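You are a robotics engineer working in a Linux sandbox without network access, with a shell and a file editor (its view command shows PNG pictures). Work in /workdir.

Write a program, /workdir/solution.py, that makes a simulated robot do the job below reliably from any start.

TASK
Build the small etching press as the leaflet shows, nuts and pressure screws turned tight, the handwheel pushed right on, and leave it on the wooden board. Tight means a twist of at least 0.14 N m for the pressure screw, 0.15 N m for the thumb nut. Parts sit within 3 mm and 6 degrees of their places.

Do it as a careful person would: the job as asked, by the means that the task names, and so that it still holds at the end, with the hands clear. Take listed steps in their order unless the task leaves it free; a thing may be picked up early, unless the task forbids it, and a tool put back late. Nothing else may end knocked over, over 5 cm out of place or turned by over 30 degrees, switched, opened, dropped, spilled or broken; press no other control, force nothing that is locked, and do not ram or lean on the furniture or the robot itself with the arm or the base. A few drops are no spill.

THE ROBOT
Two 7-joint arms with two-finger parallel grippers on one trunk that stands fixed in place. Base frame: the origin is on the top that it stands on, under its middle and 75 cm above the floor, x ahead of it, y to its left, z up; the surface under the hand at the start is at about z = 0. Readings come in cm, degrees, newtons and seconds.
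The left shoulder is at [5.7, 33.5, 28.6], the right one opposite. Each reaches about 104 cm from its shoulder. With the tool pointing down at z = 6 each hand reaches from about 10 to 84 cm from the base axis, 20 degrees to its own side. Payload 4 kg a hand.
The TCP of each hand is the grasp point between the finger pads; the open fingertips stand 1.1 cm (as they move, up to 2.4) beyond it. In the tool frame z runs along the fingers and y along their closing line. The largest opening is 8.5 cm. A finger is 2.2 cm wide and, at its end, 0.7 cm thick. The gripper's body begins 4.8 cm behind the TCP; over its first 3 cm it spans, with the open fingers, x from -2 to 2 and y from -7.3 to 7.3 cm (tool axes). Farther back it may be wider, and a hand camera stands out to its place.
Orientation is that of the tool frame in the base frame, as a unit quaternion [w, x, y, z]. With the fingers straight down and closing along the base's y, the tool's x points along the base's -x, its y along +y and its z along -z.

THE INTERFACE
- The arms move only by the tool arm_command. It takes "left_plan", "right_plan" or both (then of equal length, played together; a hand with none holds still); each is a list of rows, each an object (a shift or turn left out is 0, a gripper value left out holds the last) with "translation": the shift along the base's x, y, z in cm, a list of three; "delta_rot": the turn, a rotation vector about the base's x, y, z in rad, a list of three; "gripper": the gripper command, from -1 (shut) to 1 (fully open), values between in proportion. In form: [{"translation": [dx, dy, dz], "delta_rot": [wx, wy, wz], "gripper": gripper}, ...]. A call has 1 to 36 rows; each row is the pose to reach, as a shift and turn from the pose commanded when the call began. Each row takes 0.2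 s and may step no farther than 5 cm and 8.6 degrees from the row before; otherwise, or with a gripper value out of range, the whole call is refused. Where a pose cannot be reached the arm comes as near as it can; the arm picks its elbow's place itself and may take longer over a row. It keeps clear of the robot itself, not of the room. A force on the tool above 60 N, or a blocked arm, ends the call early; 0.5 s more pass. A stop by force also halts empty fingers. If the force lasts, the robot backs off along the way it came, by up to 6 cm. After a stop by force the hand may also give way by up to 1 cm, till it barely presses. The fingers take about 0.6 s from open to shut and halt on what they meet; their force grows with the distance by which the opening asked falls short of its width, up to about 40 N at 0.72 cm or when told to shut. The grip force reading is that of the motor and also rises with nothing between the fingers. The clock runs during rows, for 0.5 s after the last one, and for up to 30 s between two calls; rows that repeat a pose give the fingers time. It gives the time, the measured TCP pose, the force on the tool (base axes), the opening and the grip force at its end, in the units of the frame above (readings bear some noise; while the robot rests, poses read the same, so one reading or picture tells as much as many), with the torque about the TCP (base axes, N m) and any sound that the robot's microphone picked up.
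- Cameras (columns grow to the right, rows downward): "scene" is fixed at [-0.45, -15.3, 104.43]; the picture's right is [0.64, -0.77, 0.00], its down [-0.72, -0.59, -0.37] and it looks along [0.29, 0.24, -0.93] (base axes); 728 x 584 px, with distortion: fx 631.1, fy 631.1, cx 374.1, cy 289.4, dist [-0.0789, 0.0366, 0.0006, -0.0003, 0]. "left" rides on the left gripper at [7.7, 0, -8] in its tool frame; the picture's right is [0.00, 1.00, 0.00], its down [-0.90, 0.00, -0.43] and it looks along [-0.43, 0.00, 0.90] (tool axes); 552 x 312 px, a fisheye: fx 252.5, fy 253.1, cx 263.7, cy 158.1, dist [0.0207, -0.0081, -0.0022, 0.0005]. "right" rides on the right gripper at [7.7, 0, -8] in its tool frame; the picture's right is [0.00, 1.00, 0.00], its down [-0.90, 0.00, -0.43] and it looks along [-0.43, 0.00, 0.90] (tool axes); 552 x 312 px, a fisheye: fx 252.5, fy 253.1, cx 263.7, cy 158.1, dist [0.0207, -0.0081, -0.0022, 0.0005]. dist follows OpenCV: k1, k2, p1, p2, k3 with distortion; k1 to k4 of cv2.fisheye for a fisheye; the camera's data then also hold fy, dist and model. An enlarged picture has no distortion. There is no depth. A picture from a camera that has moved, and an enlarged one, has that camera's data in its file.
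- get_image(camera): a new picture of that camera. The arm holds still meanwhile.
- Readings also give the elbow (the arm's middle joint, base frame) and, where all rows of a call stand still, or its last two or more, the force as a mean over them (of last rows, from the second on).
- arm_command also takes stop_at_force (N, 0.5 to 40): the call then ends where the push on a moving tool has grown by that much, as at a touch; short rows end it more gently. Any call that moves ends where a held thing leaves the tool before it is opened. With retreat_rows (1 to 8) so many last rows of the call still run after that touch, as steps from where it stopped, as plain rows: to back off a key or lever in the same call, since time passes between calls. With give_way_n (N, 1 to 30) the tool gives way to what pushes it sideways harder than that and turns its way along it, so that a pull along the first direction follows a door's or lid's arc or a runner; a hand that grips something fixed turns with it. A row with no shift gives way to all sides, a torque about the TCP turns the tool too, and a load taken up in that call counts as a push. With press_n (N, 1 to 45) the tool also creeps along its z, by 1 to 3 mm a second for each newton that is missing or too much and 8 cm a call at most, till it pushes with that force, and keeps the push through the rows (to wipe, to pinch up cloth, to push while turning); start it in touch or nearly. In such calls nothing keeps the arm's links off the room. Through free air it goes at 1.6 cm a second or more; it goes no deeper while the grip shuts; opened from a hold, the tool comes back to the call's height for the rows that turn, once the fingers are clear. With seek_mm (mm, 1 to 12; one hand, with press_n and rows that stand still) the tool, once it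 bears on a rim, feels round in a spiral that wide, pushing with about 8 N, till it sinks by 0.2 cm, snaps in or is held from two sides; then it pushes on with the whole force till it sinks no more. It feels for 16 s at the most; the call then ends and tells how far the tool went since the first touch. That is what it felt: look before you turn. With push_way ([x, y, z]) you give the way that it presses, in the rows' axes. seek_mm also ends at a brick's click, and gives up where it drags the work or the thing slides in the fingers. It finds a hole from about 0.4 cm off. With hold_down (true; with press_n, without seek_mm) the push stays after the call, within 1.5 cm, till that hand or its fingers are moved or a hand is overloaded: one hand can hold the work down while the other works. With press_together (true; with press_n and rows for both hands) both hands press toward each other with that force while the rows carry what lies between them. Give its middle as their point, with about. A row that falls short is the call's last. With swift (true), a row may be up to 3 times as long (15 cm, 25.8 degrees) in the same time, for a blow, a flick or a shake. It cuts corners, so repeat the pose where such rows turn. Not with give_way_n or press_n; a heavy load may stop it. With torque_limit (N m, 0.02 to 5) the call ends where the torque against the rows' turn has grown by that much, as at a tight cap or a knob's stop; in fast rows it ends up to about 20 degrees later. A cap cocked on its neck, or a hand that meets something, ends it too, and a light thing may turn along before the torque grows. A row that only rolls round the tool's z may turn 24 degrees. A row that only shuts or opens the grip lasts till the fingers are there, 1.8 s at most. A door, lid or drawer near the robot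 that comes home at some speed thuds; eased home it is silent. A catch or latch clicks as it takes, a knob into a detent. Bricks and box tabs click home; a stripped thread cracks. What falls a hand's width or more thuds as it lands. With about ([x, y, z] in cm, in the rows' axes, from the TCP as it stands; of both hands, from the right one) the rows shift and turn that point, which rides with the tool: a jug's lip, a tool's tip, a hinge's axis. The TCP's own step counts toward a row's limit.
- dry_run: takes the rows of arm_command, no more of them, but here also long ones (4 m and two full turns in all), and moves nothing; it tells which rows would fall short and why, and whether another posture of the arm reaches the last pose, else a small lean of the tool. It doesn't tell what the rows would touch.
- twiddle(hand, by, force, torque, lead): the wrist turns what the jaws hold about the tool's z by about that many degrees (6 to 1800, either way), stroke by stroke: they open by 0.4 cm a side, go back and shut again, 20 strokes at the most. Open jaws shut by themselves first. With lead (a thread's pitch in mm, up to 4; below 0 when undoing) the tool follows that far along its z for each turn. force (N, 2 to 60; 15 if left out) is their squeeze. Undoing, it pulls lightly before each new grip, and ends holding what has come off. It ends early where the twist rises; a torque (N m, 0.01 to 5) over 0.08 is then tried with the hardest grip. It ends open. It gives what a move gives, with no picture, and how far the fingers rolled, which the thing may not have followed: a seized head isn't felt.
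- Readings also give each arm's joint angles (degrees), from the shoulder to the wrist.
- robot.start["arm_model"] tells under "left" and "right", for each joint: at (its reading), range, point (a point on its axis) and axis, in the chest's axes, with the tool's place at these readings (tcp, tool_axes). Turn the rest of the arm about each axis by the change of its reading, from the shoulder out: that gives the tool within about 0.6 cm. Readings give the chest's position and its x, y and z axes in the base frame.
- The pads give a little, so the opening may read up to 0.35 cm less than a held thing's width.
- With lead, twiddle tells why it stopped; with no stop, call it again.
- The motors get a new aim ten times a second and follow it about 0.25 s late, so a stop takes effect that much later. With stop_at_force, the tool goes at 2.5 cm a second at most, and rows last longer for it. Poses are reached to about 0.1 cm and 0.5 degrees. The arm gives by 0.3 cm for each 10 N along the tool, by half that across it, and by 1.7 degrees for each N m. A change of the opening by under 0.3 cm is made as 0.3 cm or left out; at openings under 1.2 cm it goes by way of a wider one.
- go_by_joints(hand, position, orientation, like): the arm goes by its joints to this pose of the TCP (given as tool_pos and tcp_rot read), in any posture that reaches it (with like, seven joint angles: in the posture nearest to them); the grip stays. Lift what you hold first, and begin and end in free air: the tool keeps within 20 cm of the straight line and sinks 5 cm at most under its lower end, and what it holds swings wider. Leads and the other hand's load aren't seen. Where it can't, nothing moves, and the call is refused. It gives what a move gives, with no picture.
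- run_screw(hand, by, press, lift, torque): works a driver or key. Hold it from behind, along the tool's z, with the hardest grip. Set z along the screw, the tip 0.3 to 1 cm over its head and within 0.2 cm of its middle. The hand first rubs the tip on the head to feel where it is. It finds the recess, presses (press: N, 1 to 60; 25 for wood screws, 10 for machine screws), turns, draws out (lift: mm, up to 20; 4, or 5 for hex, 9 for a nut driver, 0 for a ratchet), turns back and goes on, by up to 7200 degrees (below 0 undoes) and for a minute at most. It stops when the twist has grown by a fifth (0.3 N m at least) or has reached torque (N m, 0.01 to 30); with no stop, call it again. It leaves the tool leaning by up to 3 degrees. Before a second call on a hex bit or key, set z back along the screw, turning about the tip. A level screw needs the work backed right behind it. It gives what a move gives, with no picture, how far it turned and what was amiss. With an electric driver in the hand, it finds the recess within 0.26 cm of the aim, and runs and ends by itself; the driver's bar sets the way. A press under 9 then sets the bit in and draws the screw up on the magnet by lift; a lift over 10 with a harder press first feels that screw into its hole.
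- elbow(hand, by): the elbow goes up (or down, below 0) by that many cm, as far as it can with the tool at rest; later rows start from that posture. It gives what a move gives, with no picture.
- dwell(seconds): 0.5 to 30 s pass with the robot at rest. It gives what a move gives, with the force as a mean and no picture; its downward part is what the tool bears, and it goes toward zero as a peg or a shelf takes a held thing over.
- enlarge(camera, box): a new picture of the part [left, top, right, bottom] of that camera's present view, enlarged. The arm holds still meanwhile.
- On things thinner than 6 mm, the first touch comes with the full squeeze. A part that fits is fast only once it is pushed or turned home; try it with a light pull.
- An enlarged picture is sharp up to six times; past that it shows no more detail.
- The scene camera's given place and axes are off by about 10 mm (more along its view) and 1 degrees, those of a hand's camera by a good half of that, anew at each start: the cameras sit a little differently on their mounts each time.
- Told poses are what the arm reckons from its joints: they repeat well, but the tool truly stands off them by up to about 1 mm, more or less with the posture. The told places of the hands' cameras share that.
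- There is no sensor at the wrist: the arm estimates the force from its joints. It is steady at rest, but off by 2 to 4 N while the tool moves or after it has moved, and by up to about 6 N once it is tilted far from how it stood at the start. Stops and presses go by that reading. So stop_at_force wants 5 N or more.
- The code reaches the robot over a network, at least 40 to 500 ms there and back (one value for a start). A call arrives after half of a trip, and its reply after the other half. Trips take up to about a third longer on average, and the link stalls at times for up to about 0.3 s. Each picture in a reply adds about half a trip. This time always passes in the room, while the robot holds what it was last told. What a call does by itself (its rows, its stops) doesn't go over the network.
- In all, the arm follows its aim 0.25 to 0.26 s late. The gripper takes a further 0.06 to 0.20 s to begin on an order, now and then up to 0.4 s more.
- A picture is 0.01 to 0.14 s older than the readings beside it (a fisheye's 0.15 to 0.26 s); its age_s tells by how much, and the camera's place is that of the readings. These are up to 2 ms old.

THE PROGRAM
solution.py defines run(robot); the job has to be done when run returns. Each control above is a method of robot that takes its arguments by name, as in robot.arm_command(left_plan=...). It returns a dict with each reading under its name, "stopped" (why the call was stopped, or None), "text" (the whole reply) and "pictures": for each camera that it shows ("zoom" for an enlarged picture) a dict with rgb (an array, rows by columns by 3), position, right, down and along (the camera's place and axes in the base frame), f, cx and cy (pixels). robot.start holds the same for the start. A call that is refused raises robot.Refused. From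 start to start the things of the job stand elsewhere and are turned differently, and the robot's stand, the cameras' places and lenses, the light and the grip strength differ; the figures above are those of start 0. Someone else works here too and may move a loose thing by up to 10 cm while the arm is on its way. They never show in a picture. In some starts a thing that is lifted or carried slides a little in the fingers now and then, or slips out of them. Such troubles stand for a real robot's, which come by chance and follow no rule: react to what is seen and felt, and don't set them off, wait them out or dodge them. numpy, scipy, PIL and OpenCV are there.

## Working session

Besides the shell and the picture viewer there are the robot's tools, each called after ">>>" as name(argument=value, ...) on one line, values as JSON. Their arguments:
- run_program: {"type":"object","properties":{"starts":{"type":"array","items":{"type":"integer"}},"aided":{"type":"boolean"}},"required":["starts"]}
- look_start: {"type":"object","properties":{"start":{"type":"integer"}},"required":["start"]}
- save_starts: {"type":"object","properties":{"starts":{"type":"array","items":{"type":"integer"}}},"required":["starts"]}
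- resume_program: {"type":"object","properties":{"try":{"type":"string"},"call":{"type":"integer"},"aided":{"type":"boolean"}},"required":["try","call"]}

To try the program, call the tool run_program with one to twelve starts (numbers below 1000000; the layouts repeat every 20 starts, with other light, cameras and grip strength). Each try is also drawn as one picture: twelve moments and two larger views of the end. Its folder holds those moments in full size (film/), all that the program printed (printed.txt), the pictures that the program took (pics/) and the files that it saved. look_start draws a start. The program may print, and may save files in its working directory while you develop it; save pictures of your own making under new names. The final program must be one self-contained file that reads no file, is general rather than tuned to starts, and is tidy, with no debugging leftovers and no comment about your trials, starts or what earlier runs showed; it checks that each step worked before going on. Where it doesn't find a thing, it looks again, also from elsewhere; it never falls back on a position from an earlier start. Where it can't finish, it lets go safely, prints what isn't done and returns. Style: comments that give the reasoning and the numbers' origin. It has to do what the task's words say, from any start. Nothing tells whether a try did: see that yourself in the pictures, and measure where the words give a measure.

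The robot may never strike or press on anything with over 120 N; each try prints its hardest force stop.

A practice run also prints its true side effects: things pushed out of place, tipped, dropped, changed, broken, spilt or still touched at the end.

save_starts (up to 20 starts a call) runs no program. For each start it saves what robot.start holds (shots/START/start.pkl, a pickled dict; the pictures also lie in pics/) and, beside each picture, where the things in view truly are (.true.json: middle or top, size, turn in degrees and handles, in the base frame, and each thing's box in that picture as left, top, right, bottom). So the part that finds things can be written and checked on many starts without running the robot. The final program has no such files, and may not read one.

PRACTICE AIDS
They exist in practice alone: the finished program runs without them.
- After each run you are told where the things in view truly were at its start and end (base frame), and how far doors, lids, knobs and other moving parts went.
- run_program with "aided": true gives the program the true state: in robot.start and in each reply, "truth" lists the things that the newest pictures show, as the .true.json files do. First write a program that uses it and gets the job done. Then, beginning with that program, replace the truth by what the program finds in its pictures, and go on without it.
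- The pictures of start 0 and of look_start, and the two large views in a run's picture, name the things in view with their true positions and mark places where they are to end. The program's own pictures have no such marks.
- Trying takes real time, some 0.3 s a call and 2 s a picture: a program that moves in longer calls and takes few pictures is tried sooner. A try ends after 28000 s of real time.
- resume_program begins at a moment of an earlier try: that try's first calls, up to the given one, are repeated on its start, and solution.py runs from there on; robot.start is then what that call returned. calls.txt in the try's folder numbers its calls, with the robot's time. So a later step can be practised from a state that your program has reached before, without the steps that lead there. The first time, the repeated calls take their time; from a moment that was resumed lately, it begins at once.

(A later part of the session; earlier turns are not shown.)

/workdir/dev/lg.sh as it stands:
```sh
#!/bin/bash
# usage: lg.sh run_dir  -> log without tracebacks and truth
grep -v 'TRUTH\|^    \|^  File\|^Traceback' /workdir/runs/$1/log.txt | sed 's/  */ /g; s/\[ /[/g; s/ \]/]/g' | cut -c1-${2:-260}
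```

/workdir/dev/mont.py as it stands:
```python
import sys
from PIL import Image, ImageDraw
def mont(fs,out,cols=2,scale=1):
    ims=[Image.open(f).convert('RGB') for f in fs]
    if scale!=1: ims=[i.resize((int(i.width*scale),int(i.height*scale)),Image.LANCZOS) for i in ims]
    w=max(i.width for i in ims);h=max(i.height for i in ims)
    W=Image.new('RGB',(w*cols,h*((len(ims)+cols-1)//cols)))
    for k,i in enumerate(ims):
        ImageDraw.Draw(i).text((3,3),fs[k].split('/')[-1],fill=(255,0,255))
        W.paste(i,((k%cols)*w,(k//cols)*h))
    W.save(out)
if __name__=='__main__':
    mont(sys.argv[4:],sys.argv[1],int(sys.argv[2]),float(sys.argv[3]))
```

View /tmp/a.png

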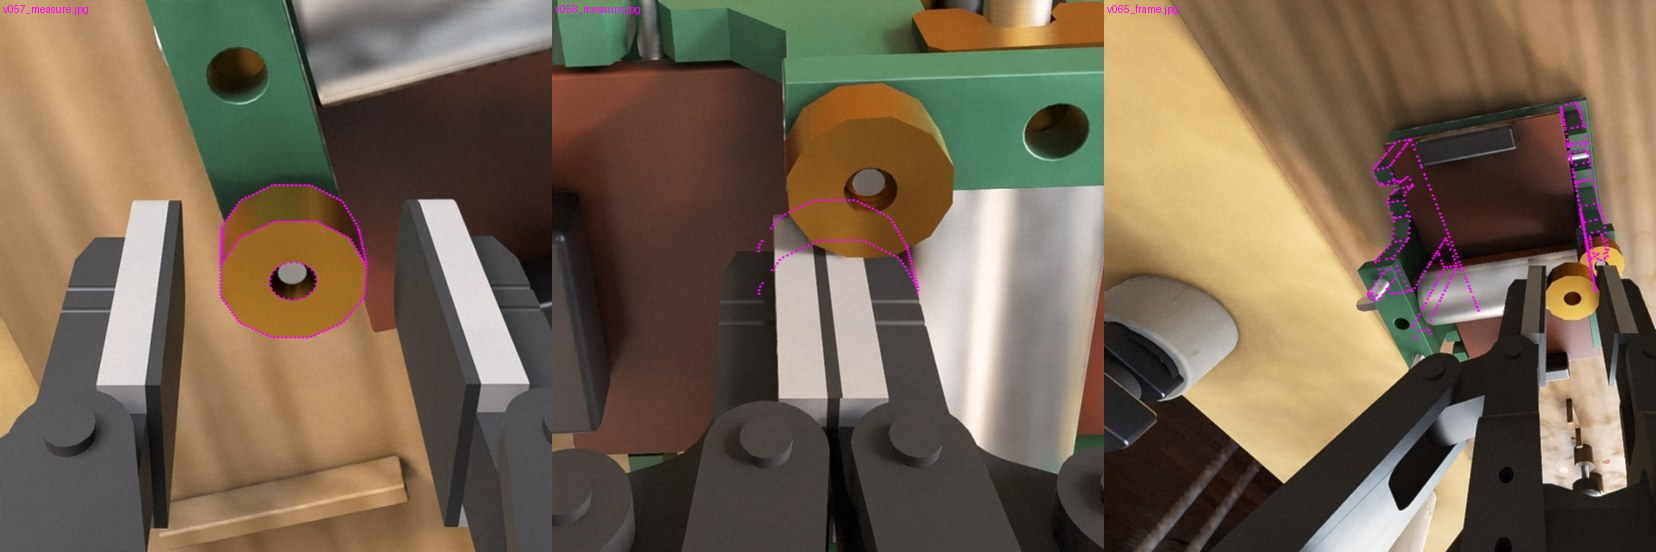

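```bash
cd /workdir && dev/lg.sh 014_start28 230 | sed -n '14,26p;/STATE 3/,$p' | grep -v 'survey ->\|survey [a-z ]* 0' | head -70
```

```text
[40|98s] calib right [0.273 -0.568 -1.009 -0.354 -0.093 -0.19 31.826 6.105 -0.028] 0.703
[42|101s] board [32.823 4.102 0.897] [-0. -0. -0.22] 0.409 -> v013_board
STATE 3 after call 135
[135|287s] plan guide roller 2.640 right [26.79 39.772 4.216] [-0.07 15.69 -179.26] 0.000
[139|296s] take [26.821 40.153 2.385] [-0.01 -0.04 0.07] -> v027_take
[143|302s] shut right [26.86 39.84 4.19] [-0.54 -15.47 179.22] F [-0.1 -0.7 -0.8] M [-0.17, -0.1, -0.02] w 1.600 26.400
[148|310s] held [31.775 -0.047 7.321] [-0.15 -0.02 179.6] 0.742 slid [-0.022 -0.003 -0.046] [0.01 -0.13 0.06] -> v028_held
[149|310s] frame [31.802 6.138 0.885] [0.04 -0.06 -0.03] 0.859
[154|316s] off [-0.048 -0.021 0.021] [-0.26 -0.031 -0.136]
[155|318s] in 0.06 right [31.86 -0.08 5.94] [0.36 -0.36 -179.66] F [-1. 0.9 3.6] M [-0.25, -0.22, 0.15] w 1.600 27.000
[159|324s] frame [31.853 6.144 0.886] [0.02 -0.09 -0.03] 0.925
[160|324s] measure [31.89 -0.086 4.194] [0. -0.6 0.21] 0.757 [0.045 -6.229 3.31] [-0.02 -0.51 0.23] -> v029_measure
STATE 4 after call 160
[160|324s] plan guide roller 3.057 right [26.365 35.105 3.541] [-0.01 0.07 -0.13] 0.000
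[165|338s] take [26.807 35.171 2.407] [-0.01 -0.03 -0.1] -> v030_take
[169|344s] shut right [26.83 35.15 4.34] [0.23 0. -0.11] F [0.5 0.2 0.4] M [-0.19, 0.1, -0.03] w 1.600 27.200
[174|351s] held [31.871 12.325 7.178] [0.06 0.32 -179.61] 0.730 slid [0.009 -0.002 0.078] [0.03 -0.04 -0.05] -> v031_held
[175|351s] frame [31.812 6.112 0.864] [0.05 -0.06 -0.03] 0.763
[180|357s] off [0.102 -0.027 0.037] [-0.423 -0.089 -0.031]
[181|360s] in 0.04 right [31.75 12.36 6.03] [0.23 0. -0.11] F [0.1 0.6 2.1] M [-0.16, -0.07, -0.03] w 1.600 27.300
[185|365s] frame [31.806 6.104 0.886] [0.07 -0.06 -0.08] 0.825
[186|365s] measure [31.708 12.344 4.179] [0.08 0.24 -0.01] 0.592 [-0.103 6.245 3.286] [0.01 0.29 0.06] -> v032_measure
[191|377s] frame [31.83 6.136 0.898] [0.09 -0.06 -0.07] 0.827
[192|377s] measure [31.751 12.317 4.148] [0.03 -0.48 -0.17] 0.581 [-0.084 6.186 3.24] [-0.06 -0.42 -0.09] -> v033_measure
[197|389s] frame [31.819 6.131 0.907] [0.12 -0.02 -0.04] 0.837
[198|389s] measure [31.761 12.444 4.094] [0.13 -0.23 -0.89] 0.541 [-0.061 6.32 3.174] [0.01 -0.22 -0.85] -> v034_measure
[198|389s] NOT DONE
[213|427s] survey guide roller 1
[214|427s] plan guide roller inf
[229|491s] survey guide roller 1
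[230|491s] plan guide roller inf
[245|556s] survey thumb nut 1 [36.859 -7.007 0.898] [0.01 -0.01 11.05] [40.055 -26.178 0.899] [0.01 -0.02 1.09] [40.04 -20.579 0.899] [0. 0.01 17.38]
[246|556s] plan guide roller inf
[262|622s] plan guide roller inf
[277|688s] survey guide roller 1
[278|688s] plan guide roller inf
[293|751s] survey thumb nut 1 [39.991 -26.232 0.899] [0. -0.02 0.93] [36.81 -7.018 0.898] [0.01 -0.01 18.97] [39.992 -20.634 0.898] [-0. -0.01 -0.97]
[294|751s] plan guide roller inf
<run_path>.GiveUp: no guide roller could be taken up
```

```bash
cd /workdir && for n in 22 25 27; do echo == $n; dev/lg.sh 014_start$n 250 | sed -n '/STATE 17/,$p' | grep -v 'survey ->\|survey [a-z ]* 0' | sed 's/the force on the tool changed.*/FORCE/' | head -34; done
```

```text
== 22
STATE 17 after call 722
[726|2746s] frame [26.802 1.105 0.913] [-0.02 -0.03 -0.78] 0.922
[727|2746s] hex [26.757 1.062 7.339] [6.5 -0.09 -0.76] 0.983 [-0.041 -0.046 6.426] [6.52 -0.01 0.02] -> v122_hex
[727|2746s] plan handwheel 5.418 left [18.279 -30.596 5.546] [-0.32 -31.24 -177.09] 1.200
[731|2753s] take [18.746 -30.889 4.875] [0.09 -0.1 -0.41] -> v123_take
[735|2759s] shut left [18.33 -30.63 5.55] [-0.54 31.21 176.69] F [0.1 -0.4 0.6] M [-0.08, -0.09, -0.27] w 7.970 31.900
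[740|2766s] held [15.532 1.236 12.25] [5.92 0.34 -0.42] 0.649 slid [0.002 0.011 0.069] [-1.11 -0.37 -0.27] -> v124_held
[741|2766s] frame [26.792 1.115 0.92] [-0.02 -0.04 -0.75] 0.972
[745|2773s] off [0.027 -0.012 0.018] [0.104 -0.103 -0.05]
 <746 arm_command> stopped in row 11 (left hand): FORCE
[746|2776s] in 2.02 left [16.67 1.5 7.99] [-0.18 19.31 177.69] F [-1.6 -0.1 -1.9] M [-0.37, -0.38, -0.09] w 7.970 32.100
 <747 arm_command> the left tool went since the first touch: [0.36, -0.04, -0.41]
[748|2795s] sought 1.52 left [17.17 1.45 7.59] [0.18 19.04 176.91] F [-21.4 -7. 4.8] M [-0.16, -0.04, -0.18] w 7.910 30.500
[754|2804s] frame [26.94 1.12 0.931] [-0.02 -0.06 -0.81] 0.877
[755|2804s] measure [19.405 1.132 7.42] [6.48 -0.7 -0.14] 0.507 [-7.527 -0.097 6.497] [-0.01 -0.63 0.63] -> v125_measure
[760|2814s] frame [26.903 1.11 0.927] [-0.03 -0.05 -0.81] 0.893
[761|2814s] measure [19.232 1.289 7.437] [6.48 -1.31 -1.33] 0.526 [-7.666 0.067 6.517] [0.01 -1.18 -0.6] -> v126_measure
[766|2825s] frame [26.917 1.144 0.93] [-0.03 -0.06 -0.77] 0.905
[767|2825s] measure [19.413 1.146 7.403] [6.48 -0.24 -0.17] 0.493 [-7.497 -0.103 6.48] [-0.01 -0.17 0.58] -> v127_measure
[767|2825s] NOT DONE
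[782|2852s] plan handwheel 8.286 left [14.86 0.718 5.558] [-1.46 -30.4 172.39] 1.200
[788|2869s] gone -> v132_gone
[803|2896s] plan handwheel 8.828 left [14.814 0.293 5.439] [-0.78 -61.06 167.73] 1.200
REFUSED go_by_joints it found no way there; nothing moved
Refused: it found no way there; nothing moved

== 25
STATE 17 after call 594
[598|1952s] frame [31.809 6.044 0.903] [-0. -0.01 -0.18] 0.932
[599|1952s] hex [31.78 6.081 7.28] [-7.58 -0. -0.18] 0.948 [-0.028 0.037 6.378] [-7.58 -0. 0.] -> v094_hex
[599|1952s] plan handwheel 3.362 left [23.319 -25.888 5.59] [-0.51 -0.03 -179.68] 1.200
[606|1982s] take [23.803 -25.978 4.868] [-0.01 0.16 -0.34] -> v095_take
[610|1988s] shut left [23.48 -25.98 5.57] [0.54 -0.18 179.31] F [-0.3 1.8 1.6] M [-0.24, -0.11, 0.05] w 8.000 42.800
[615|1995s] held [20.405 6.101 12.367] [-8.03 0.03 0.53] 0.731 slid [-0.065 0.023 -0.038] [-0.23 0.02 -0.64] -> v096_held
[616|1995s] frame [31.871 6.004 0.884] [-0.02 0. -0.13] 0.850
[621|2001s] off [0.013 -0.007 0.042] [0.143 -0.089 0.202]
[622|2004s] in 1.49 left [22.35 6.22 7.87] [0.72 10.92 178.63] F [-14.4 -0.8 0.3] M [-0.32, -0.09, 0.06] w 8.000 42.900
[628|2014s] frame [31.884 6.01 0.893] [-0.03 -0. -0.15] 0.894
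[629|2014s] measure [22.653 6.164 7.047] [-7.62 0.44 -0.48] 0.785 [-9.231 0.127 6.155] [-0.01 0.41 -0.36] -> v097_measure
 <634 arm_command> stopped in row 21 (left hand): FORCE
[634|2029s] pushed [-0.044 -0.048 -0.045] left [22.44 5.99 8.05] [0.9 0. 179.54] F [-2.2 1.7 1.8] M [-0.26, -0.36, -0.1] w 6.440 0.100
[640|2038s] frame [31.927 6.057 0.897] [-0.02 -0.01 -0.09] 0.907
[641|2038s] measure [24.204 6.115 7.239] [-7.6 0.43 -0.25] 0.903 [-7.722 0.044 6.343] [0. 0.41 -0.19] -> v098_measure
STATE 18 after call 641
== 27
STATE 17 after call 597
[602|2242s] frame [31.864 11.139 0.909] [-0. -0.02 -0.08] 0.944
[603|2242s] hex [31.911 11.165 7.284] [-7.5 -0.02 -0.07] 0.992 [0.049 0.026 6.375] [-7.49 -0. 0.01] -> v097_hex
[603|2242s] plan handwheel 3.602 left [23.449 -21.058 5.578] [-0.47 15.62 -179.04] 1.200
[610|2272s] take [23.75 -20.916 4.873] [-0.01 0.17 -0.23] -> v098_take
[614|2280s] shut left [23.31 -21.06 5.6] [0.18 15.82 -179.07] F [0.6 -0.7 1.7] M [-0.07, 0.12, 0.15] w 7.880 37.500
[619|2288s] held [20.637 11.135 12.321] [-7.64 -0.41 -0.69] 0.806 slid [0.035 -0.002 -0.037] [-0.05 0.25 0.41] -> v099_held
[620|2288s] frame [31.849 11.059 0.919] [-0.02 -0.03 -0.18] 0.907
[625|2296s] off [-0.073 -0.004 -0.045] [-0.133 0.368 0.114]
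[626|2300s] in 1.17 left [22.54 11.14 7.93] [-0.36 4.13 -179.72] F [-10.2 0. -1.2] M [-0.39, -0.13, -0.13] w 7.880 37.200
[632|2311s] frame [31.861 11.101 0.926] [-0.02 -0.05 -0.18] 0.920
[633|2311s] measure [23.023 11.15 7.22] [-7.54 0.46 0.08] 0.867 [-8.833 0.02 6.301] [-0.03 0.51 0.23] -> v100_measure
 <638 arm_command> stopped in row 19 (left hand): FORCE
[638|2328s] pushed [0.045 -0.012 -0.011] left [22.5 11.12 8.11] [0.54 0.18 179.43] F [-1.7 1.7 0.9] M [-0.38, -0.09, 0.1] w 6.440 0.100
[644|2338s] frame [31.885 11.116 0.923] [-0.01 -0.05 -0.25] 0.904
[645|2338s] measure [24.234 11.201 7.221] [-7.5 0.21 -0.24] 0.956 [-7.646 0.051 6.305] [0. 0.25 0.] -> v101_measure
STATE 18 after call 645
```

```bash
cd /workdir && python3 dev/mont.py /tmp/a.png 3 1 runs/014_start28/v032_measure.jpg runs/014_start28/v033_measure.jpg runs/014_start22/v124_held.jpg runs/014_start22/v125_measure.jpg runs/014_start22/v126_measure.jpg runs/014_start22/v127_measure.jpg; python3 dev/mont.py /tmp/b.png 3 1 runs/014_start30/v002_cal.jpg runs/014_start30/v003_cal.jpg runs/014_start30/v004_cal.jpg runs/014_start31/v013_board.jpg runs/014_start31/v015_board.jpg runs/014_start28/v013_board.jpg
```

```text
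(no output)
```

View /tmp/a.png

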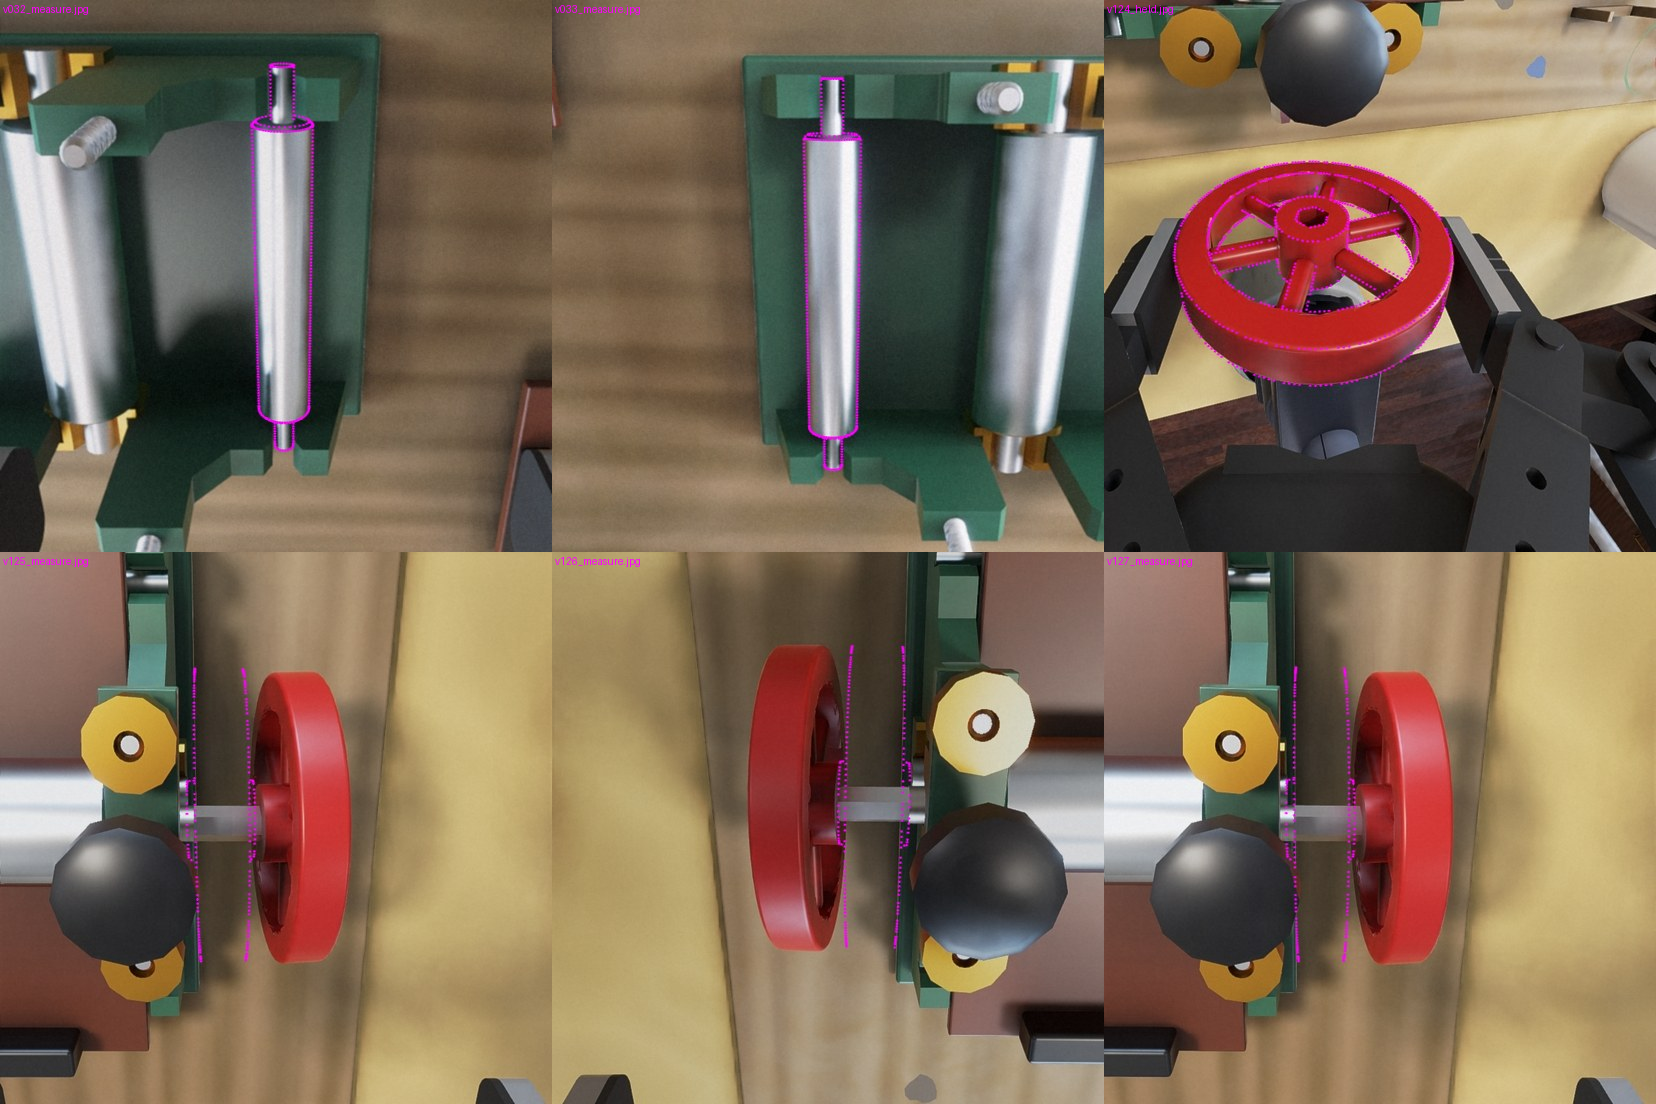

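View /tmp/b.png

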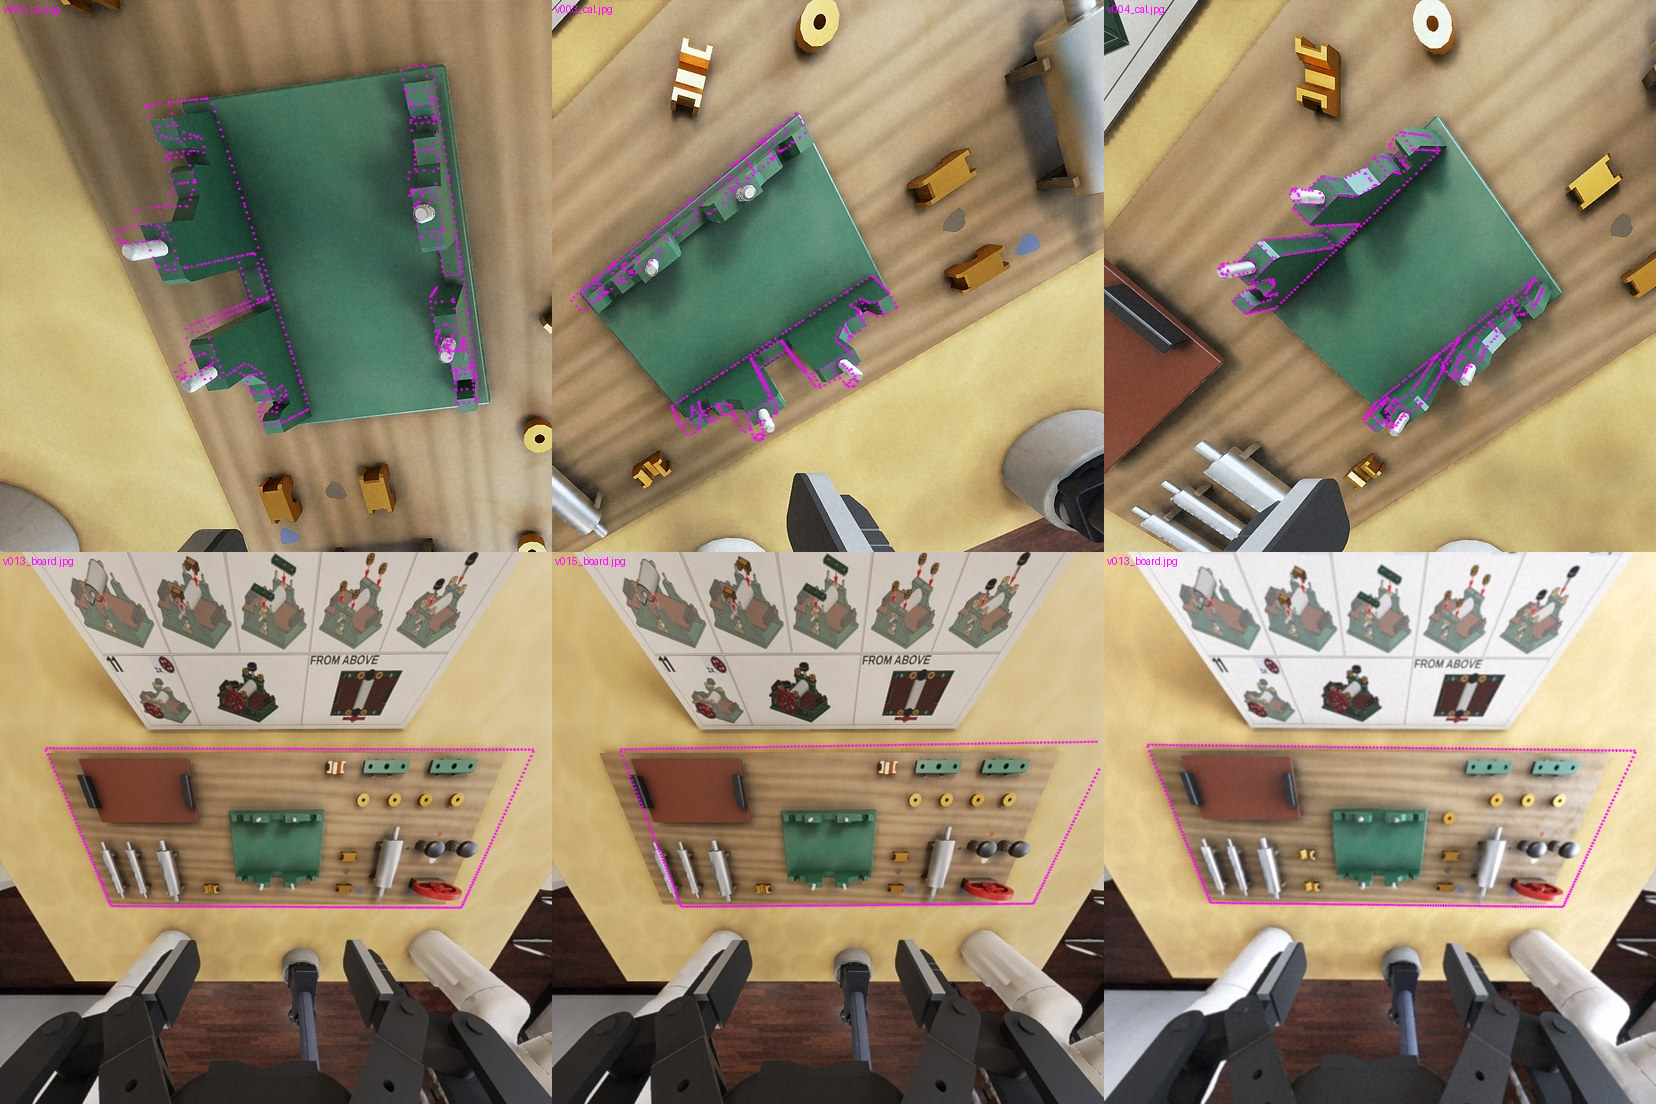

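```bash
cd /workdir && for n in 20 21 22 23 24 25 26 27 28 29; do echo == $n; dev/lg.sh 014_start$n 200 | grep 'SLIPPED\|gone\|missed\|left the tool\|slip \|NOT DONE\|sought'; dev/lg.sh 014_start$n 300 | grep ' held ' | sed 's/.*\] \([01]\.[0-9]*\) slid/\1/; s/[][]//g' | awk '{ if ($1<0.62 || $2>0.15||$2<-0.15||$4>0.2||$4<-0.2||$6>1.5||$6<-1.5) print "   slid", $0}'; done
```

```text
== 20
[102|235s] sought -0.01 right [26.34 11.17 5.08] [0. 0.13 -89.84] F [-1.6 -0.5 1.6] M [0.15, -0.25, 0.11] w 1.640 31.700
   slid  <101 arm_command> the right tool went since the first touch: 0.07, -0.15, -6.22 | stopped in row 3 (right hand): it sank and bears again, or is held from two sides; the commanded pose is now the measured one
== 21
[78|217s] sought 0.03 right [32.22 1.12 5.01] [-1.53 -1.27 -89.34] F [-0.2 0.3 1.1] M [-0.11, 0.09, 0.22] w 1.630 32.600
[91|237s] missed right [24.74 15.6 3.63] [0. -0.64 -90.16] F [0.2 0.1 2.] M [-0.02, -0.08, 0.3] w 0.000 23.900
[97|247s] gone -> v022_gone
[137|375s] sought 0.00 right [21.24 1.12 5.01] [0.51 -0.13 -89.84] F [-0.3 -1.2 8.8] M [-0.27, 0.3, 0.18] w 1.630 32.700
   slid  <77 arm_command> the right tool went since the first touch: -0.04, -0.16, -6.21 | stopped in row 3 (right hand): it sank and bears again, or is held from two sides; the commanded pose is now the measured one
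== 22
[62|171s] missed right [24.73 15.46 3.62] [-0.51 -0.25 -90.32] F [0.3 -1. -0.1] M [0.03, 0.02, 0.08] w 0.000 25.600
[68|179s] gone -> v019_gone
[107|282s] sought 0.01 right [32.28 1.09 5.03] [-0.51 0.13 -90.32] F [0.8 -0.3 0.5] M [-0.13, 0.1, 0.08] w 1.650 32.100
[656|2478s] sought 0.89 left [21.18 1.12 15.23] [1.18 -0.67 -166.78] F [-0.3 1.5 1.] M [-0.3, -0.32, -0.03] w 2.890 31.800
[702|2717s] missed left [26.9 9.64 7.91] [-0.18 -0.54 179.08] F [-1. 1.3 3.] M [-0.27, -0.21, -0.06] w 1.970 0.000
[748|2795s] sought 1.52 left [17.17 1.45 7.59] [0.18 19.04 176.91] F [-21.4 -7. 4.8] M [-0.16, -0.04, -0.18] w 7.910 30.500
[767|2825s] NOT DONE
[788|2869s] gone -> v132_gone
   slid  <106 arm_command> the right tool went since the first touch: 0.11, -0.06, -6.38 | stopped in row 3 (right hand): it sank and bears again, or is held from two sides; the commanded pose is now the measured one
== 23
[100|231s] sought 0.01 right [26.35 1.04 5.] [-0.89 0. -90.16] F [-2.9 1.8 1.8] M [-0.13, -0.47, 0.1] w 1.640 26.100
[266|465s] sought 1.27 left [37.32 1.17 11.58] [0.76 0.76 90.] F [1. -0.7 -0.4] M [0.04, 0.24, 0.02] w 1.640 26.000
[296|504s] sought 1.26 left [26.19 1.2 11.78] [-1.91 0. 89.99] F [0.8 0.4 -0.9] M [-0.06, 0.18, -0.11] w 1.640 25.700
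[399|852s] NOT DONE
[436|939s] sought 1.25 right [38.8 3.34 13.5] [0.67 0.4 -107.66] F [-1.3 2.5 0.1] M [-0.25, 0.01, 0.03] w 2.050 25.800
[448|966s] sought 1.06 right [38.48 3.14 13.2] [1.48 0.81 -109.78] F [-0.4 0.1 1.7] M [-0.13, -0.11, 0.09] w 2.050 25.600
[460|994s] sought 1.35 right [38.54 3.26 13.2] [1.61 1.34 -109.21] F [-1.3 -1.2 0.6] M [-0.03, -0.09, -0.02] w 2.050 26.600
[470|1019s] sought 1.36 right [38.59 3.11 13.18] [2.96 1.34 -110.02] F [-0.9 1.2 3.1] M [-0.36, -0.19, -0.06] w 2.050 25.600
   slid  <99 arm_command> the right tool went since the first touch: 0.11, -0.02, -6.37 | stopped in row 3 (right hand): it sank and bears again, or is held from two sides; the commanded pose is now the measured one
   slid  <265 arm_command> the left tool went since the first touch: 0.0, 0.08, -0.66 | stopped in row 3 (left hand): it sank and bears again, or is held from two sides; the commanded pose is now the measured one
   slid 0.836 0.033 0.013 0.23 -0.04 -0.78 -0.1 -> v044_held
   slid  <295 arm_command> the left tool went since the first touch: -0.13, 0.04, -0.87 | stopped in row 3 (left hand): it sank and bears again, or is held from two sides; the commanded pose is now the measured one
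   slid 0.982 0.009 0.026 0.099 -0.29 1.64 0.27 -> v051_held
   slid 0.874 -0.096 0.005 -0.296 -0.09 -0.77 0.31 -> v067_held
== 24
[86|220s] sought 0.03 right [37.29 -4.01 4.97] [0. 0.76 -90.65] F [-3.5 1.4 7.5] M [-0.07, -0.27, -0.07] w 1.630 41.100
[113|261s] sought 0.05 right [26.31 -3.9 4.97] [-0.38 -0.13 -89.84] F [-0.9 -2.1 3.] M [0.25, -0.18, 0.18] w 1.630 40.600
   slid  <112 arm_command> the right tool went since the first touch: 0.09, 0.01, -6.37 | stopped in row 3 (right hand): it sank and bears again, or is held from two sides; the commanded pose is now the measured one
== 25
[79|201s] sought 0.01 right [37.3 6.13 4.96] [-0.13 0. -90.] F [0.3 0. 0.3] M [0.06, 0.03, 0.07] w 1.640 42.800
[106|243s] sought 0.04 right [26.32 6.09 5.] [-0.89 0.25 -90.] F [1.6 0.7 1.1] M [-0.05, 0.17, 0.16] w 1.640 42.700
[288|499s] sought 1.25 right [37.29 6.02 11.51] [-0.13 1.53 -90.] F [-1. 0. 0.4] M [0.09, -0.24, 0.05] w 1.640 42.700
[318|540s] sought 1.27 right [26.31 6.15 11.54] [0. -0.25 -90.08] F [0.1 -0.1 0.1] M [0.08, 0.11, 0.12] w 1.640 42.700
[378|623s] sought -0.06 right [26.22 6.15 10.28] [0.18 1.44 -179.65] F [-0.6 2.2 -0.2] M [-0.29, -0.14, 0.08] w 7.400 42.200
   slid  <78 arm_command> the right tool went since the first touch: 0.07, 0.0, -6.39 | stopped in row 3 (right hand): it sank and bears again, or is held from two sides; the commanded pose is now the measured one
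   slid  <105 arm_command> the right tool went since the first touch: 0.09, 0.01, -6.37 | stopped in row 3 (right hand): it sank and bears again, or is held from two sides; the commanded pose is now the measured one
   slid  <287 arm_command> the right tool went since the first touch: 0.04, -0.04, -0.63 | stopped in row 3 (right hand): it sank and bears again, or is held from two sides; the commanded pose is now the measured one
   slid  <317 arm_command> the right tool went since the first touch: 0.06, 0.03, -0.61 | stopped in row 3 (right hand): it sank and bears again, or is held from two sides; the commanded pose is now the measured one
   slid  <377 arm_command> the right tool went since the first touch: -0.17, 0.01, -1.89 | stopped in row 3 (right hand): it sank and bears again, or is held from two sides; the commanded pose is now the measured one
== 26
[80|208s] sought 0.03 right [37.25 6.17 5.07] [0. -0.76 -89.84] F [0. -1.3 1.3] M [0.35, 0.09, 0.08] w 1.630 25.100
[106|247s] sought 0.03 right [26.28 6.18 5.05] [-0.25 -0.51 -89.68] F [0.7 -1.1 0.6] M [0.21, 0.14, 0.02] w 1.630 24.800
[306|531s] sought 1.30 right [26.36 6.06 11.56] [0. 1.53 -90.32] F [0.3 -0.4 -0.2] M [0.11, 0.16, 0.04] w 1.630 25.100
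[429|1397s] NOT DONE
[454|1453s] missed right [40. -20.61 3.66] [0.4 -0.4 -105.11] F [-1.4 0.8 1.4] M [-0.11, -0.22, 0.12] w 0.000 19.800
[460|1463s] gone -> v072_gone
[499|1551s] sought 1.24 right [37.34 8.5 13.47] [0.79 0.53 -105.27] F [-1.8 1.6 -1.1] M [-0.04, -0.27, -0.06] w 2.040 24.700
[511|1580s] sought 1.24 right [37.46 8.61 13.35] [1.46 0.93 -105.52] F [-0.7 0. -1.1] M [0.14, -0.07, 0.07] w 2.040 24.900
[523|1609s] sought 1.19 right [37.34 8.52 13.2] [1.85 1.85 -104.94] F [-1.3 0.3 1.9] M [0.14, -0.05, 0.05] w 2.040 24.800
[533|1636s] sought 1.22 right [37.33 8.73 13.13] [1.72 1.72 -104.94] F [-0.9 0.4 1.] M [0.09, 0.04, 0.05] w 2.040 24.600
   slid  <79 arm_command> the right tool went since the first touch: -0.08, 0.01, -6.38 | stopped in row 3 (right hand): it sank and bears again, or is held from two sides; the commanded pose is now the measured one
   slid  <105 arm_command> the right tool went since the first touch: 0.01, 0.03, -6.37 | stopped in row 3 (right hand): it sank and bears again, or is held from two sides; the commanded pose is now the measured one
   slid  <305 arm_command> the right tool went since the first touch: 0.11, 0.01, -0.58 | stopped in row 3 (right hand): it sank and bears again, or is held from two sides; the commanded pose is now the measured one
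== 27
[104|275s] sought 0.02 right [26.36 11.16 4.99] [0.13 -0.25 -90.16] F [2.2 0.2 -0.6] M [-0.03, 0.35, 0.23] w 1.650 37.800
[330|700s] sought -0.20 left [37.4 11.12 10.18] [-0. 0.36 179.54] F [-2.9 0.4 5.5] M [0.0, 0.22, 0.15] w 7.380 37.400
 <474 arm_command> stopped in row 4 (left hand): the held thing left the tool; the commanded pose is now the measured one
[474|1463s] SLIPPED left [39.94 -21.24 6.68] [0.13 0.13 104.79] F [0.4 1. -1.6] M [-0.16, 0.18, -0.01] w 0.000 28.700
[475|1463s] slip -> v071_slip
[544|1772s] sought 0.85 right [37.42 11.12 15.2] [0.93 0.8 -105.84] F [2.6 1.4 0.9] M [-0.07, 0.53, 0.01] w 2.870 37.600
[579|2020s] sought 0.92 right [26.33 11.15 15.19] [-0.33 -0.17 164.83] F [2.2 1.4 0.8] M [0.1, 0.41, 0.07] w 2.870 37.800
   slid  <103 arm_command> the right tool went since the first touch: 0.16, -0.12, -6.38 | stopped in row 3 (right hand): it sank and bears again, or is held from two sides; the commanded pose is now the measured one
   slid 0.781 -0.026 -0.038 0.664 -0.57 -0.02 -0.07 -> v034_held
   slid  <474 arm_command> stopped in row 4 (left hand): the held thing left the tool; the commanded pose is now the measured one
== 28
[104|241s] sought 0.04 right [26.29 6.2 5.05] [-0.64 -0.89 -90.16] F [-1.5 0.4 1.6] M [-0.17, -0.21, 0.03] w 1.650 26.700
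[198|389s] NOT DONE
   slid  <103 arm_command> the right tool went since the first touch: 0.02, -0.07, -6.38 | stopped in row 3 (right hand): it sank and bears again, or is held from two sides; the commanded pose is now the measured one
== 29
 <66 arm_command> heard: thud | stopped in row 6 (right hand): the held thing left the tool; the commanded pose is now the measured one
[66|194s] SLIPPED right [24.87 30.56 20.97] [0.13 0.38 -89.59] F [-1.5 0.3 1.7] M [-0.03, -0.32, -0.03] w 0.000 23.900
[67|194s] slip -> v019_slip
 <92 arm_command> stopped in row 5 (right hand): the held thing left the tool; the commanded pose is now the measured one
[92|284s] SLIPPED right [24.93 30.58 6.62] [0.13 -0.25 -89.35] F [-1.4 -0.8 -2.2] M [0.16, -0.29, -0.04] w 0.000 24.300
[93|284s] slip -> v025_slip
[158|448s] sought 1.55 right [21.26 15.3 6.87] [14.81 -16.09 88.87] F [-0.1 -1.2 -0.5] M [0.2, -0.16, 0.01] w 1.640 29.400
   slid  <66 arm_command> heard: thud | stopped in row 6 (right hand): the held thing left the tool; the commanded pose is now the measured one
   slid  <92 arm_command> stopped in row 5 (right hand): the held thing left the tool; the commanded pose is now the measured one
   slid  <157 arm_command> the right tool went since the first touch: -0.1, -0.06, -5.45 | stopped in row 3 (right hand): it sank and bears again, or is held from two sides; the commanded pose is now the measured one
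   slid 0.950 0.052 0.011 0.275 0.04 -0.16 0.08 -> v037_held
```

```bash
cd /workdir && cat runs/014_start29/log.txt | sed 's/  */ /g' | sed -n '/STATE 0/,/STATE 1/p' | grep 'SLIP\|block\|take\|shut\|held' | cut -c1-260; for n in 21 22 26; do echo == $n; cat runs/014_start$n/log.txt | sed 's/  */ /g'| grep -B4 -A32 missed | grep 'plan\|take\|missed\|gone\|survey bearing\|TRUTH bearing' | head -12| cut -c1-260; done; python3 dev/mont.py /tmp/a.png 3 1 runs/014_start29/v019_slip.jpg runs/014_start29/v025_slip.jpg runs/014_start27/v071_slip.jpg runs/014_start27/v034_held.jpg runs/014_start21/v022_gone.jpg runs/014_start22/v019_gone.jpg
```

```text
[56|145s] plan bearing block 1.969 right [24.876 30.561 3.591] [ -0.04 0.04 -89.98] 0.000
[60|183s] take [24.845 30.593 1.74 ] [-0.18 -0.04 0.04] -> v018_take
[64|191s] shut right [24.88 30.58 3.58] [ -0.25 0.25 -89.59] F [-0.1 -0.3 1.1] M [0.11, -0.05, 0.12] w 1.640 30.000
 <66 arm_command> heard: thud | stopped in row 6 (right hand): the held thing left the tool; the commanded pose is now the measured one
[66|194s] SLIPPED right [24.87 30.56 20.97] [ 0.13 0.38 -89.59] F [-1.5 0.3 1.7] M [-0.03, -0.32, -0.03] w 0.000 23.900
[82|236s] survey bearing block 0 [24.979 30.572 1.697] [-0.02 0.05 0.13] [17.883 30.584 1.699] [ 0.05 0. -0.2 ] [17.796 1.503 1.701] [ -0.18 179.98 0.02] [24.793 1.506 1.701] [ 0.39 -179.97 0.03]
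 TRUTH bearing block [17.8, 30.6, 1.7] -90.0 0
 TRUTH bearing block [17.8, 1.6, 1.7] 90.0 180
 TRUTH bearing block [24.9, 30.6, 1.7] -90.0 0
 TRUTH bearing block [24.8, 1.6, 1.7] 90.0 180
[83|236s] plan bearing block 1.972 right [24.98 30.573 3.591] [ -0.05 0.02 -89.87] 0.000
[87|276s] take [24.94 30.572 1.738] [-0.23 -0.1 0.31] -> v024_take
[91|283s] shut right [24.94 30.59 3.57] [ 0.13 -0.25 -89.35] F [-1.4 -0.5 0.9] M [0.04, -0.41, 0.04] w 1.640 29.300
 <92 arm_command> stopped in row 5 (right hand): the held thing left the tool; the commanded pose is now the measured one
[92|284s] SLIPPED right [24.93 30.58 6.62] [ 0.13 -0.25 -89.35] F [-1.4 -0.8 -2.2] M [0.16, -0.29, -0.04] w 0.000 24.300
[109|329s] survey bearing block 0 [24.947 30.831 1.697] [-0. 0.03 -1.97] [17.868 30.623 1.699] [ 0.02 0.01 -0.11] [17.833 1.578 1.701] [ 0.02 180. -0.05] [24.825 1.566 1.703] [ 0.17 -179.99 0.02]
 TRUTH bearing block [17.8, 30.6, 1.7] -90.0 0
 TRUTH bearing block [17.8, 1.6, 1.7] 90.0 180
 TRUTH bearing block [24.9, 30.8, 1.7] -92.0 0
 TRUTH bearing block [24.8, 1.6, 1.7] 90.0 180
[110|329s] plan bearing block 2.003 right [24.948 30.831 3.591] [ -0.02 0.02 -91.97] 0.000
[114|369s] take [24.923 30.796 1.728] [-0.23 -0.03 -1.88] -> v030_take
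[118|376s] shut right [24.85 30.78 3.65] [ -0.13 -0.51 -91.78] F [-0.3 -0.7 1.7] M [0.19, -0.23, 0.11] w 1.640 29.800
[123|384s] held [32.27 16.188 10.958] [ -0.59 -0.17 -179.63] 0.896 slid [0.03 0.019 0.018] [ 0.13 -0.03 -0.21] -> v031_held
== 21
[83|222s] plan bearing block 1.982 right [24.846 15.554 3.591] [ -0.07 0.08 -90.22] 0.000
[87|230s] take [24.741 15.578 1.722] [-0.28 -0.01 -0.08] -> v021_take
[91|237s] missed right [24.74 15.6 3.63] [ 0. -0.64 -90.16] F [0.2 0.1 2. ] M [-0.02, -0.08, 0.3] w 0.000 23.900
[93|241s] plan bearing block 1.938 right [24.741 15.587 3.615] [ -0.21 -0.23 -90.08] 0.000
[97|247s] gone -> v022_gone
[114|291s] survey bearing block 0 [18.196 16.297 1.701] [ 0.04 0.04 -1.61] [ 17.671 -13.409 1.697] [ -0.13 -180. 0.02] [ 24.679 -13.402 1.7 ] [ 0.19 -179.92 0.07]
 TRUTH bearing block [32.3, 1.1, 3.1] -90.0 0
 TRUTH bearing block [17.8, -13.4, 1.7] 90.0 180
 TRUTH bearing block [18.2, 16.3, 1.7] -91.0 0
 TRUTH bearing block [24.8, -13.4, 1.7] 90.0 180
[115|291s] plan bearing block 1.971 right [18.197 16.296 3.594] [ -0.01 0.06 -91.61] 0.000
== 22
[55|129s] plan bearing block 1.973 right [24.827 15.605 3.59 ] [ -0.04 0.03 -90.18] 0.000
[58|165s] take [24.805 15.485 1.733] [-0.42 0.03 0.09] -> v018_take
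[62|171s] missed right [24.73 15.46 3.62] [ -0.51 -0.25 -90.32] F [ 0.3 -1. -0.1] M [0.03, 0.02, 0.08] w 0.000 25.600
[64|174s] plan bearing block 1.926 right [24.806 15.499 3.626] [ -0.36 -0.31 -89.91] 0.000
[68|179s] gone -> v019_gone
[84|215s] survey bearing block 0 [17.765 15.669 1.699] [ 0.04 0.04 -0.2 ] [31.202 12.732 1.698] [-0. 0.05 -2.19] [ 24.661 -13.445 1.702] [ 0.49 -179.91 0.06] [ 17.637 -13.407 1.7 ] [ -0.21 -179.9 0.01]
 TRUTH bearing block [17.8, 15.6, 1.7] -90.0 0
 TRUTH bearing block [17.8, -13.4, 1.7] 90.0 180
 TRUTH bearing block [31.2, 12.7, 1.7] -92.0 0
 TRUTH bearing block [24.8, -13.4, 1.7] 90.0 180
[85|215s] plan bearing block 1.967 right [17.766 15.668 3.593] [ 0. 0.06 -90.2 ] 0.000
[702|2717s] missed left [26.9 9.64 7.91] [ -0.18 -0.54 179.08] F [-1. 1.3 3. ] M [-0.27, -0.21, -0.06] w 1.970 0.000
== 26
[446|1436s] plan thumb nut 0.925 right [ 39.969 -20.619 3.68 ] [ 0.02 -0. -105.2 ] 0.600
[450|1447s] take [ 39.999 -20.61 0.922] [-0.07 -0.03 -0.05] -> v071_take
[454|1453s] missed right [ 40. -20.61 3.66] [ 0.4 -0.4 -105.11] F [-1.4 0.8 1.4] M [-0.11, -0.22, 0.12] w 0.000 19.800
[456|1457s] plan thumb nut 0.867 right [ 39.997 -20.607 3.703] [ -0.02 -0.09 -105.05] 0.600
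[460|1463s] gone -> v072_gone
[476|1499s] survey bearing block 0
 TRUTH bearing block [37.3, 6.0, 3.1] -91.0 0
 TRUTH bearing block [26.3, 6.2, 7.7] 89.0 178
 TRUTH bearing block [26.3, 6.2, 3.1] -91.0 0
 TRUTH bearing block [37.3, 6.0, 7.7] 89.0 178
[477|1499s] plan thumb nut 0.935 right [ 39.932 -26.213 3.679] [ -0.05 0.03 -104.8 ] 0.600
```

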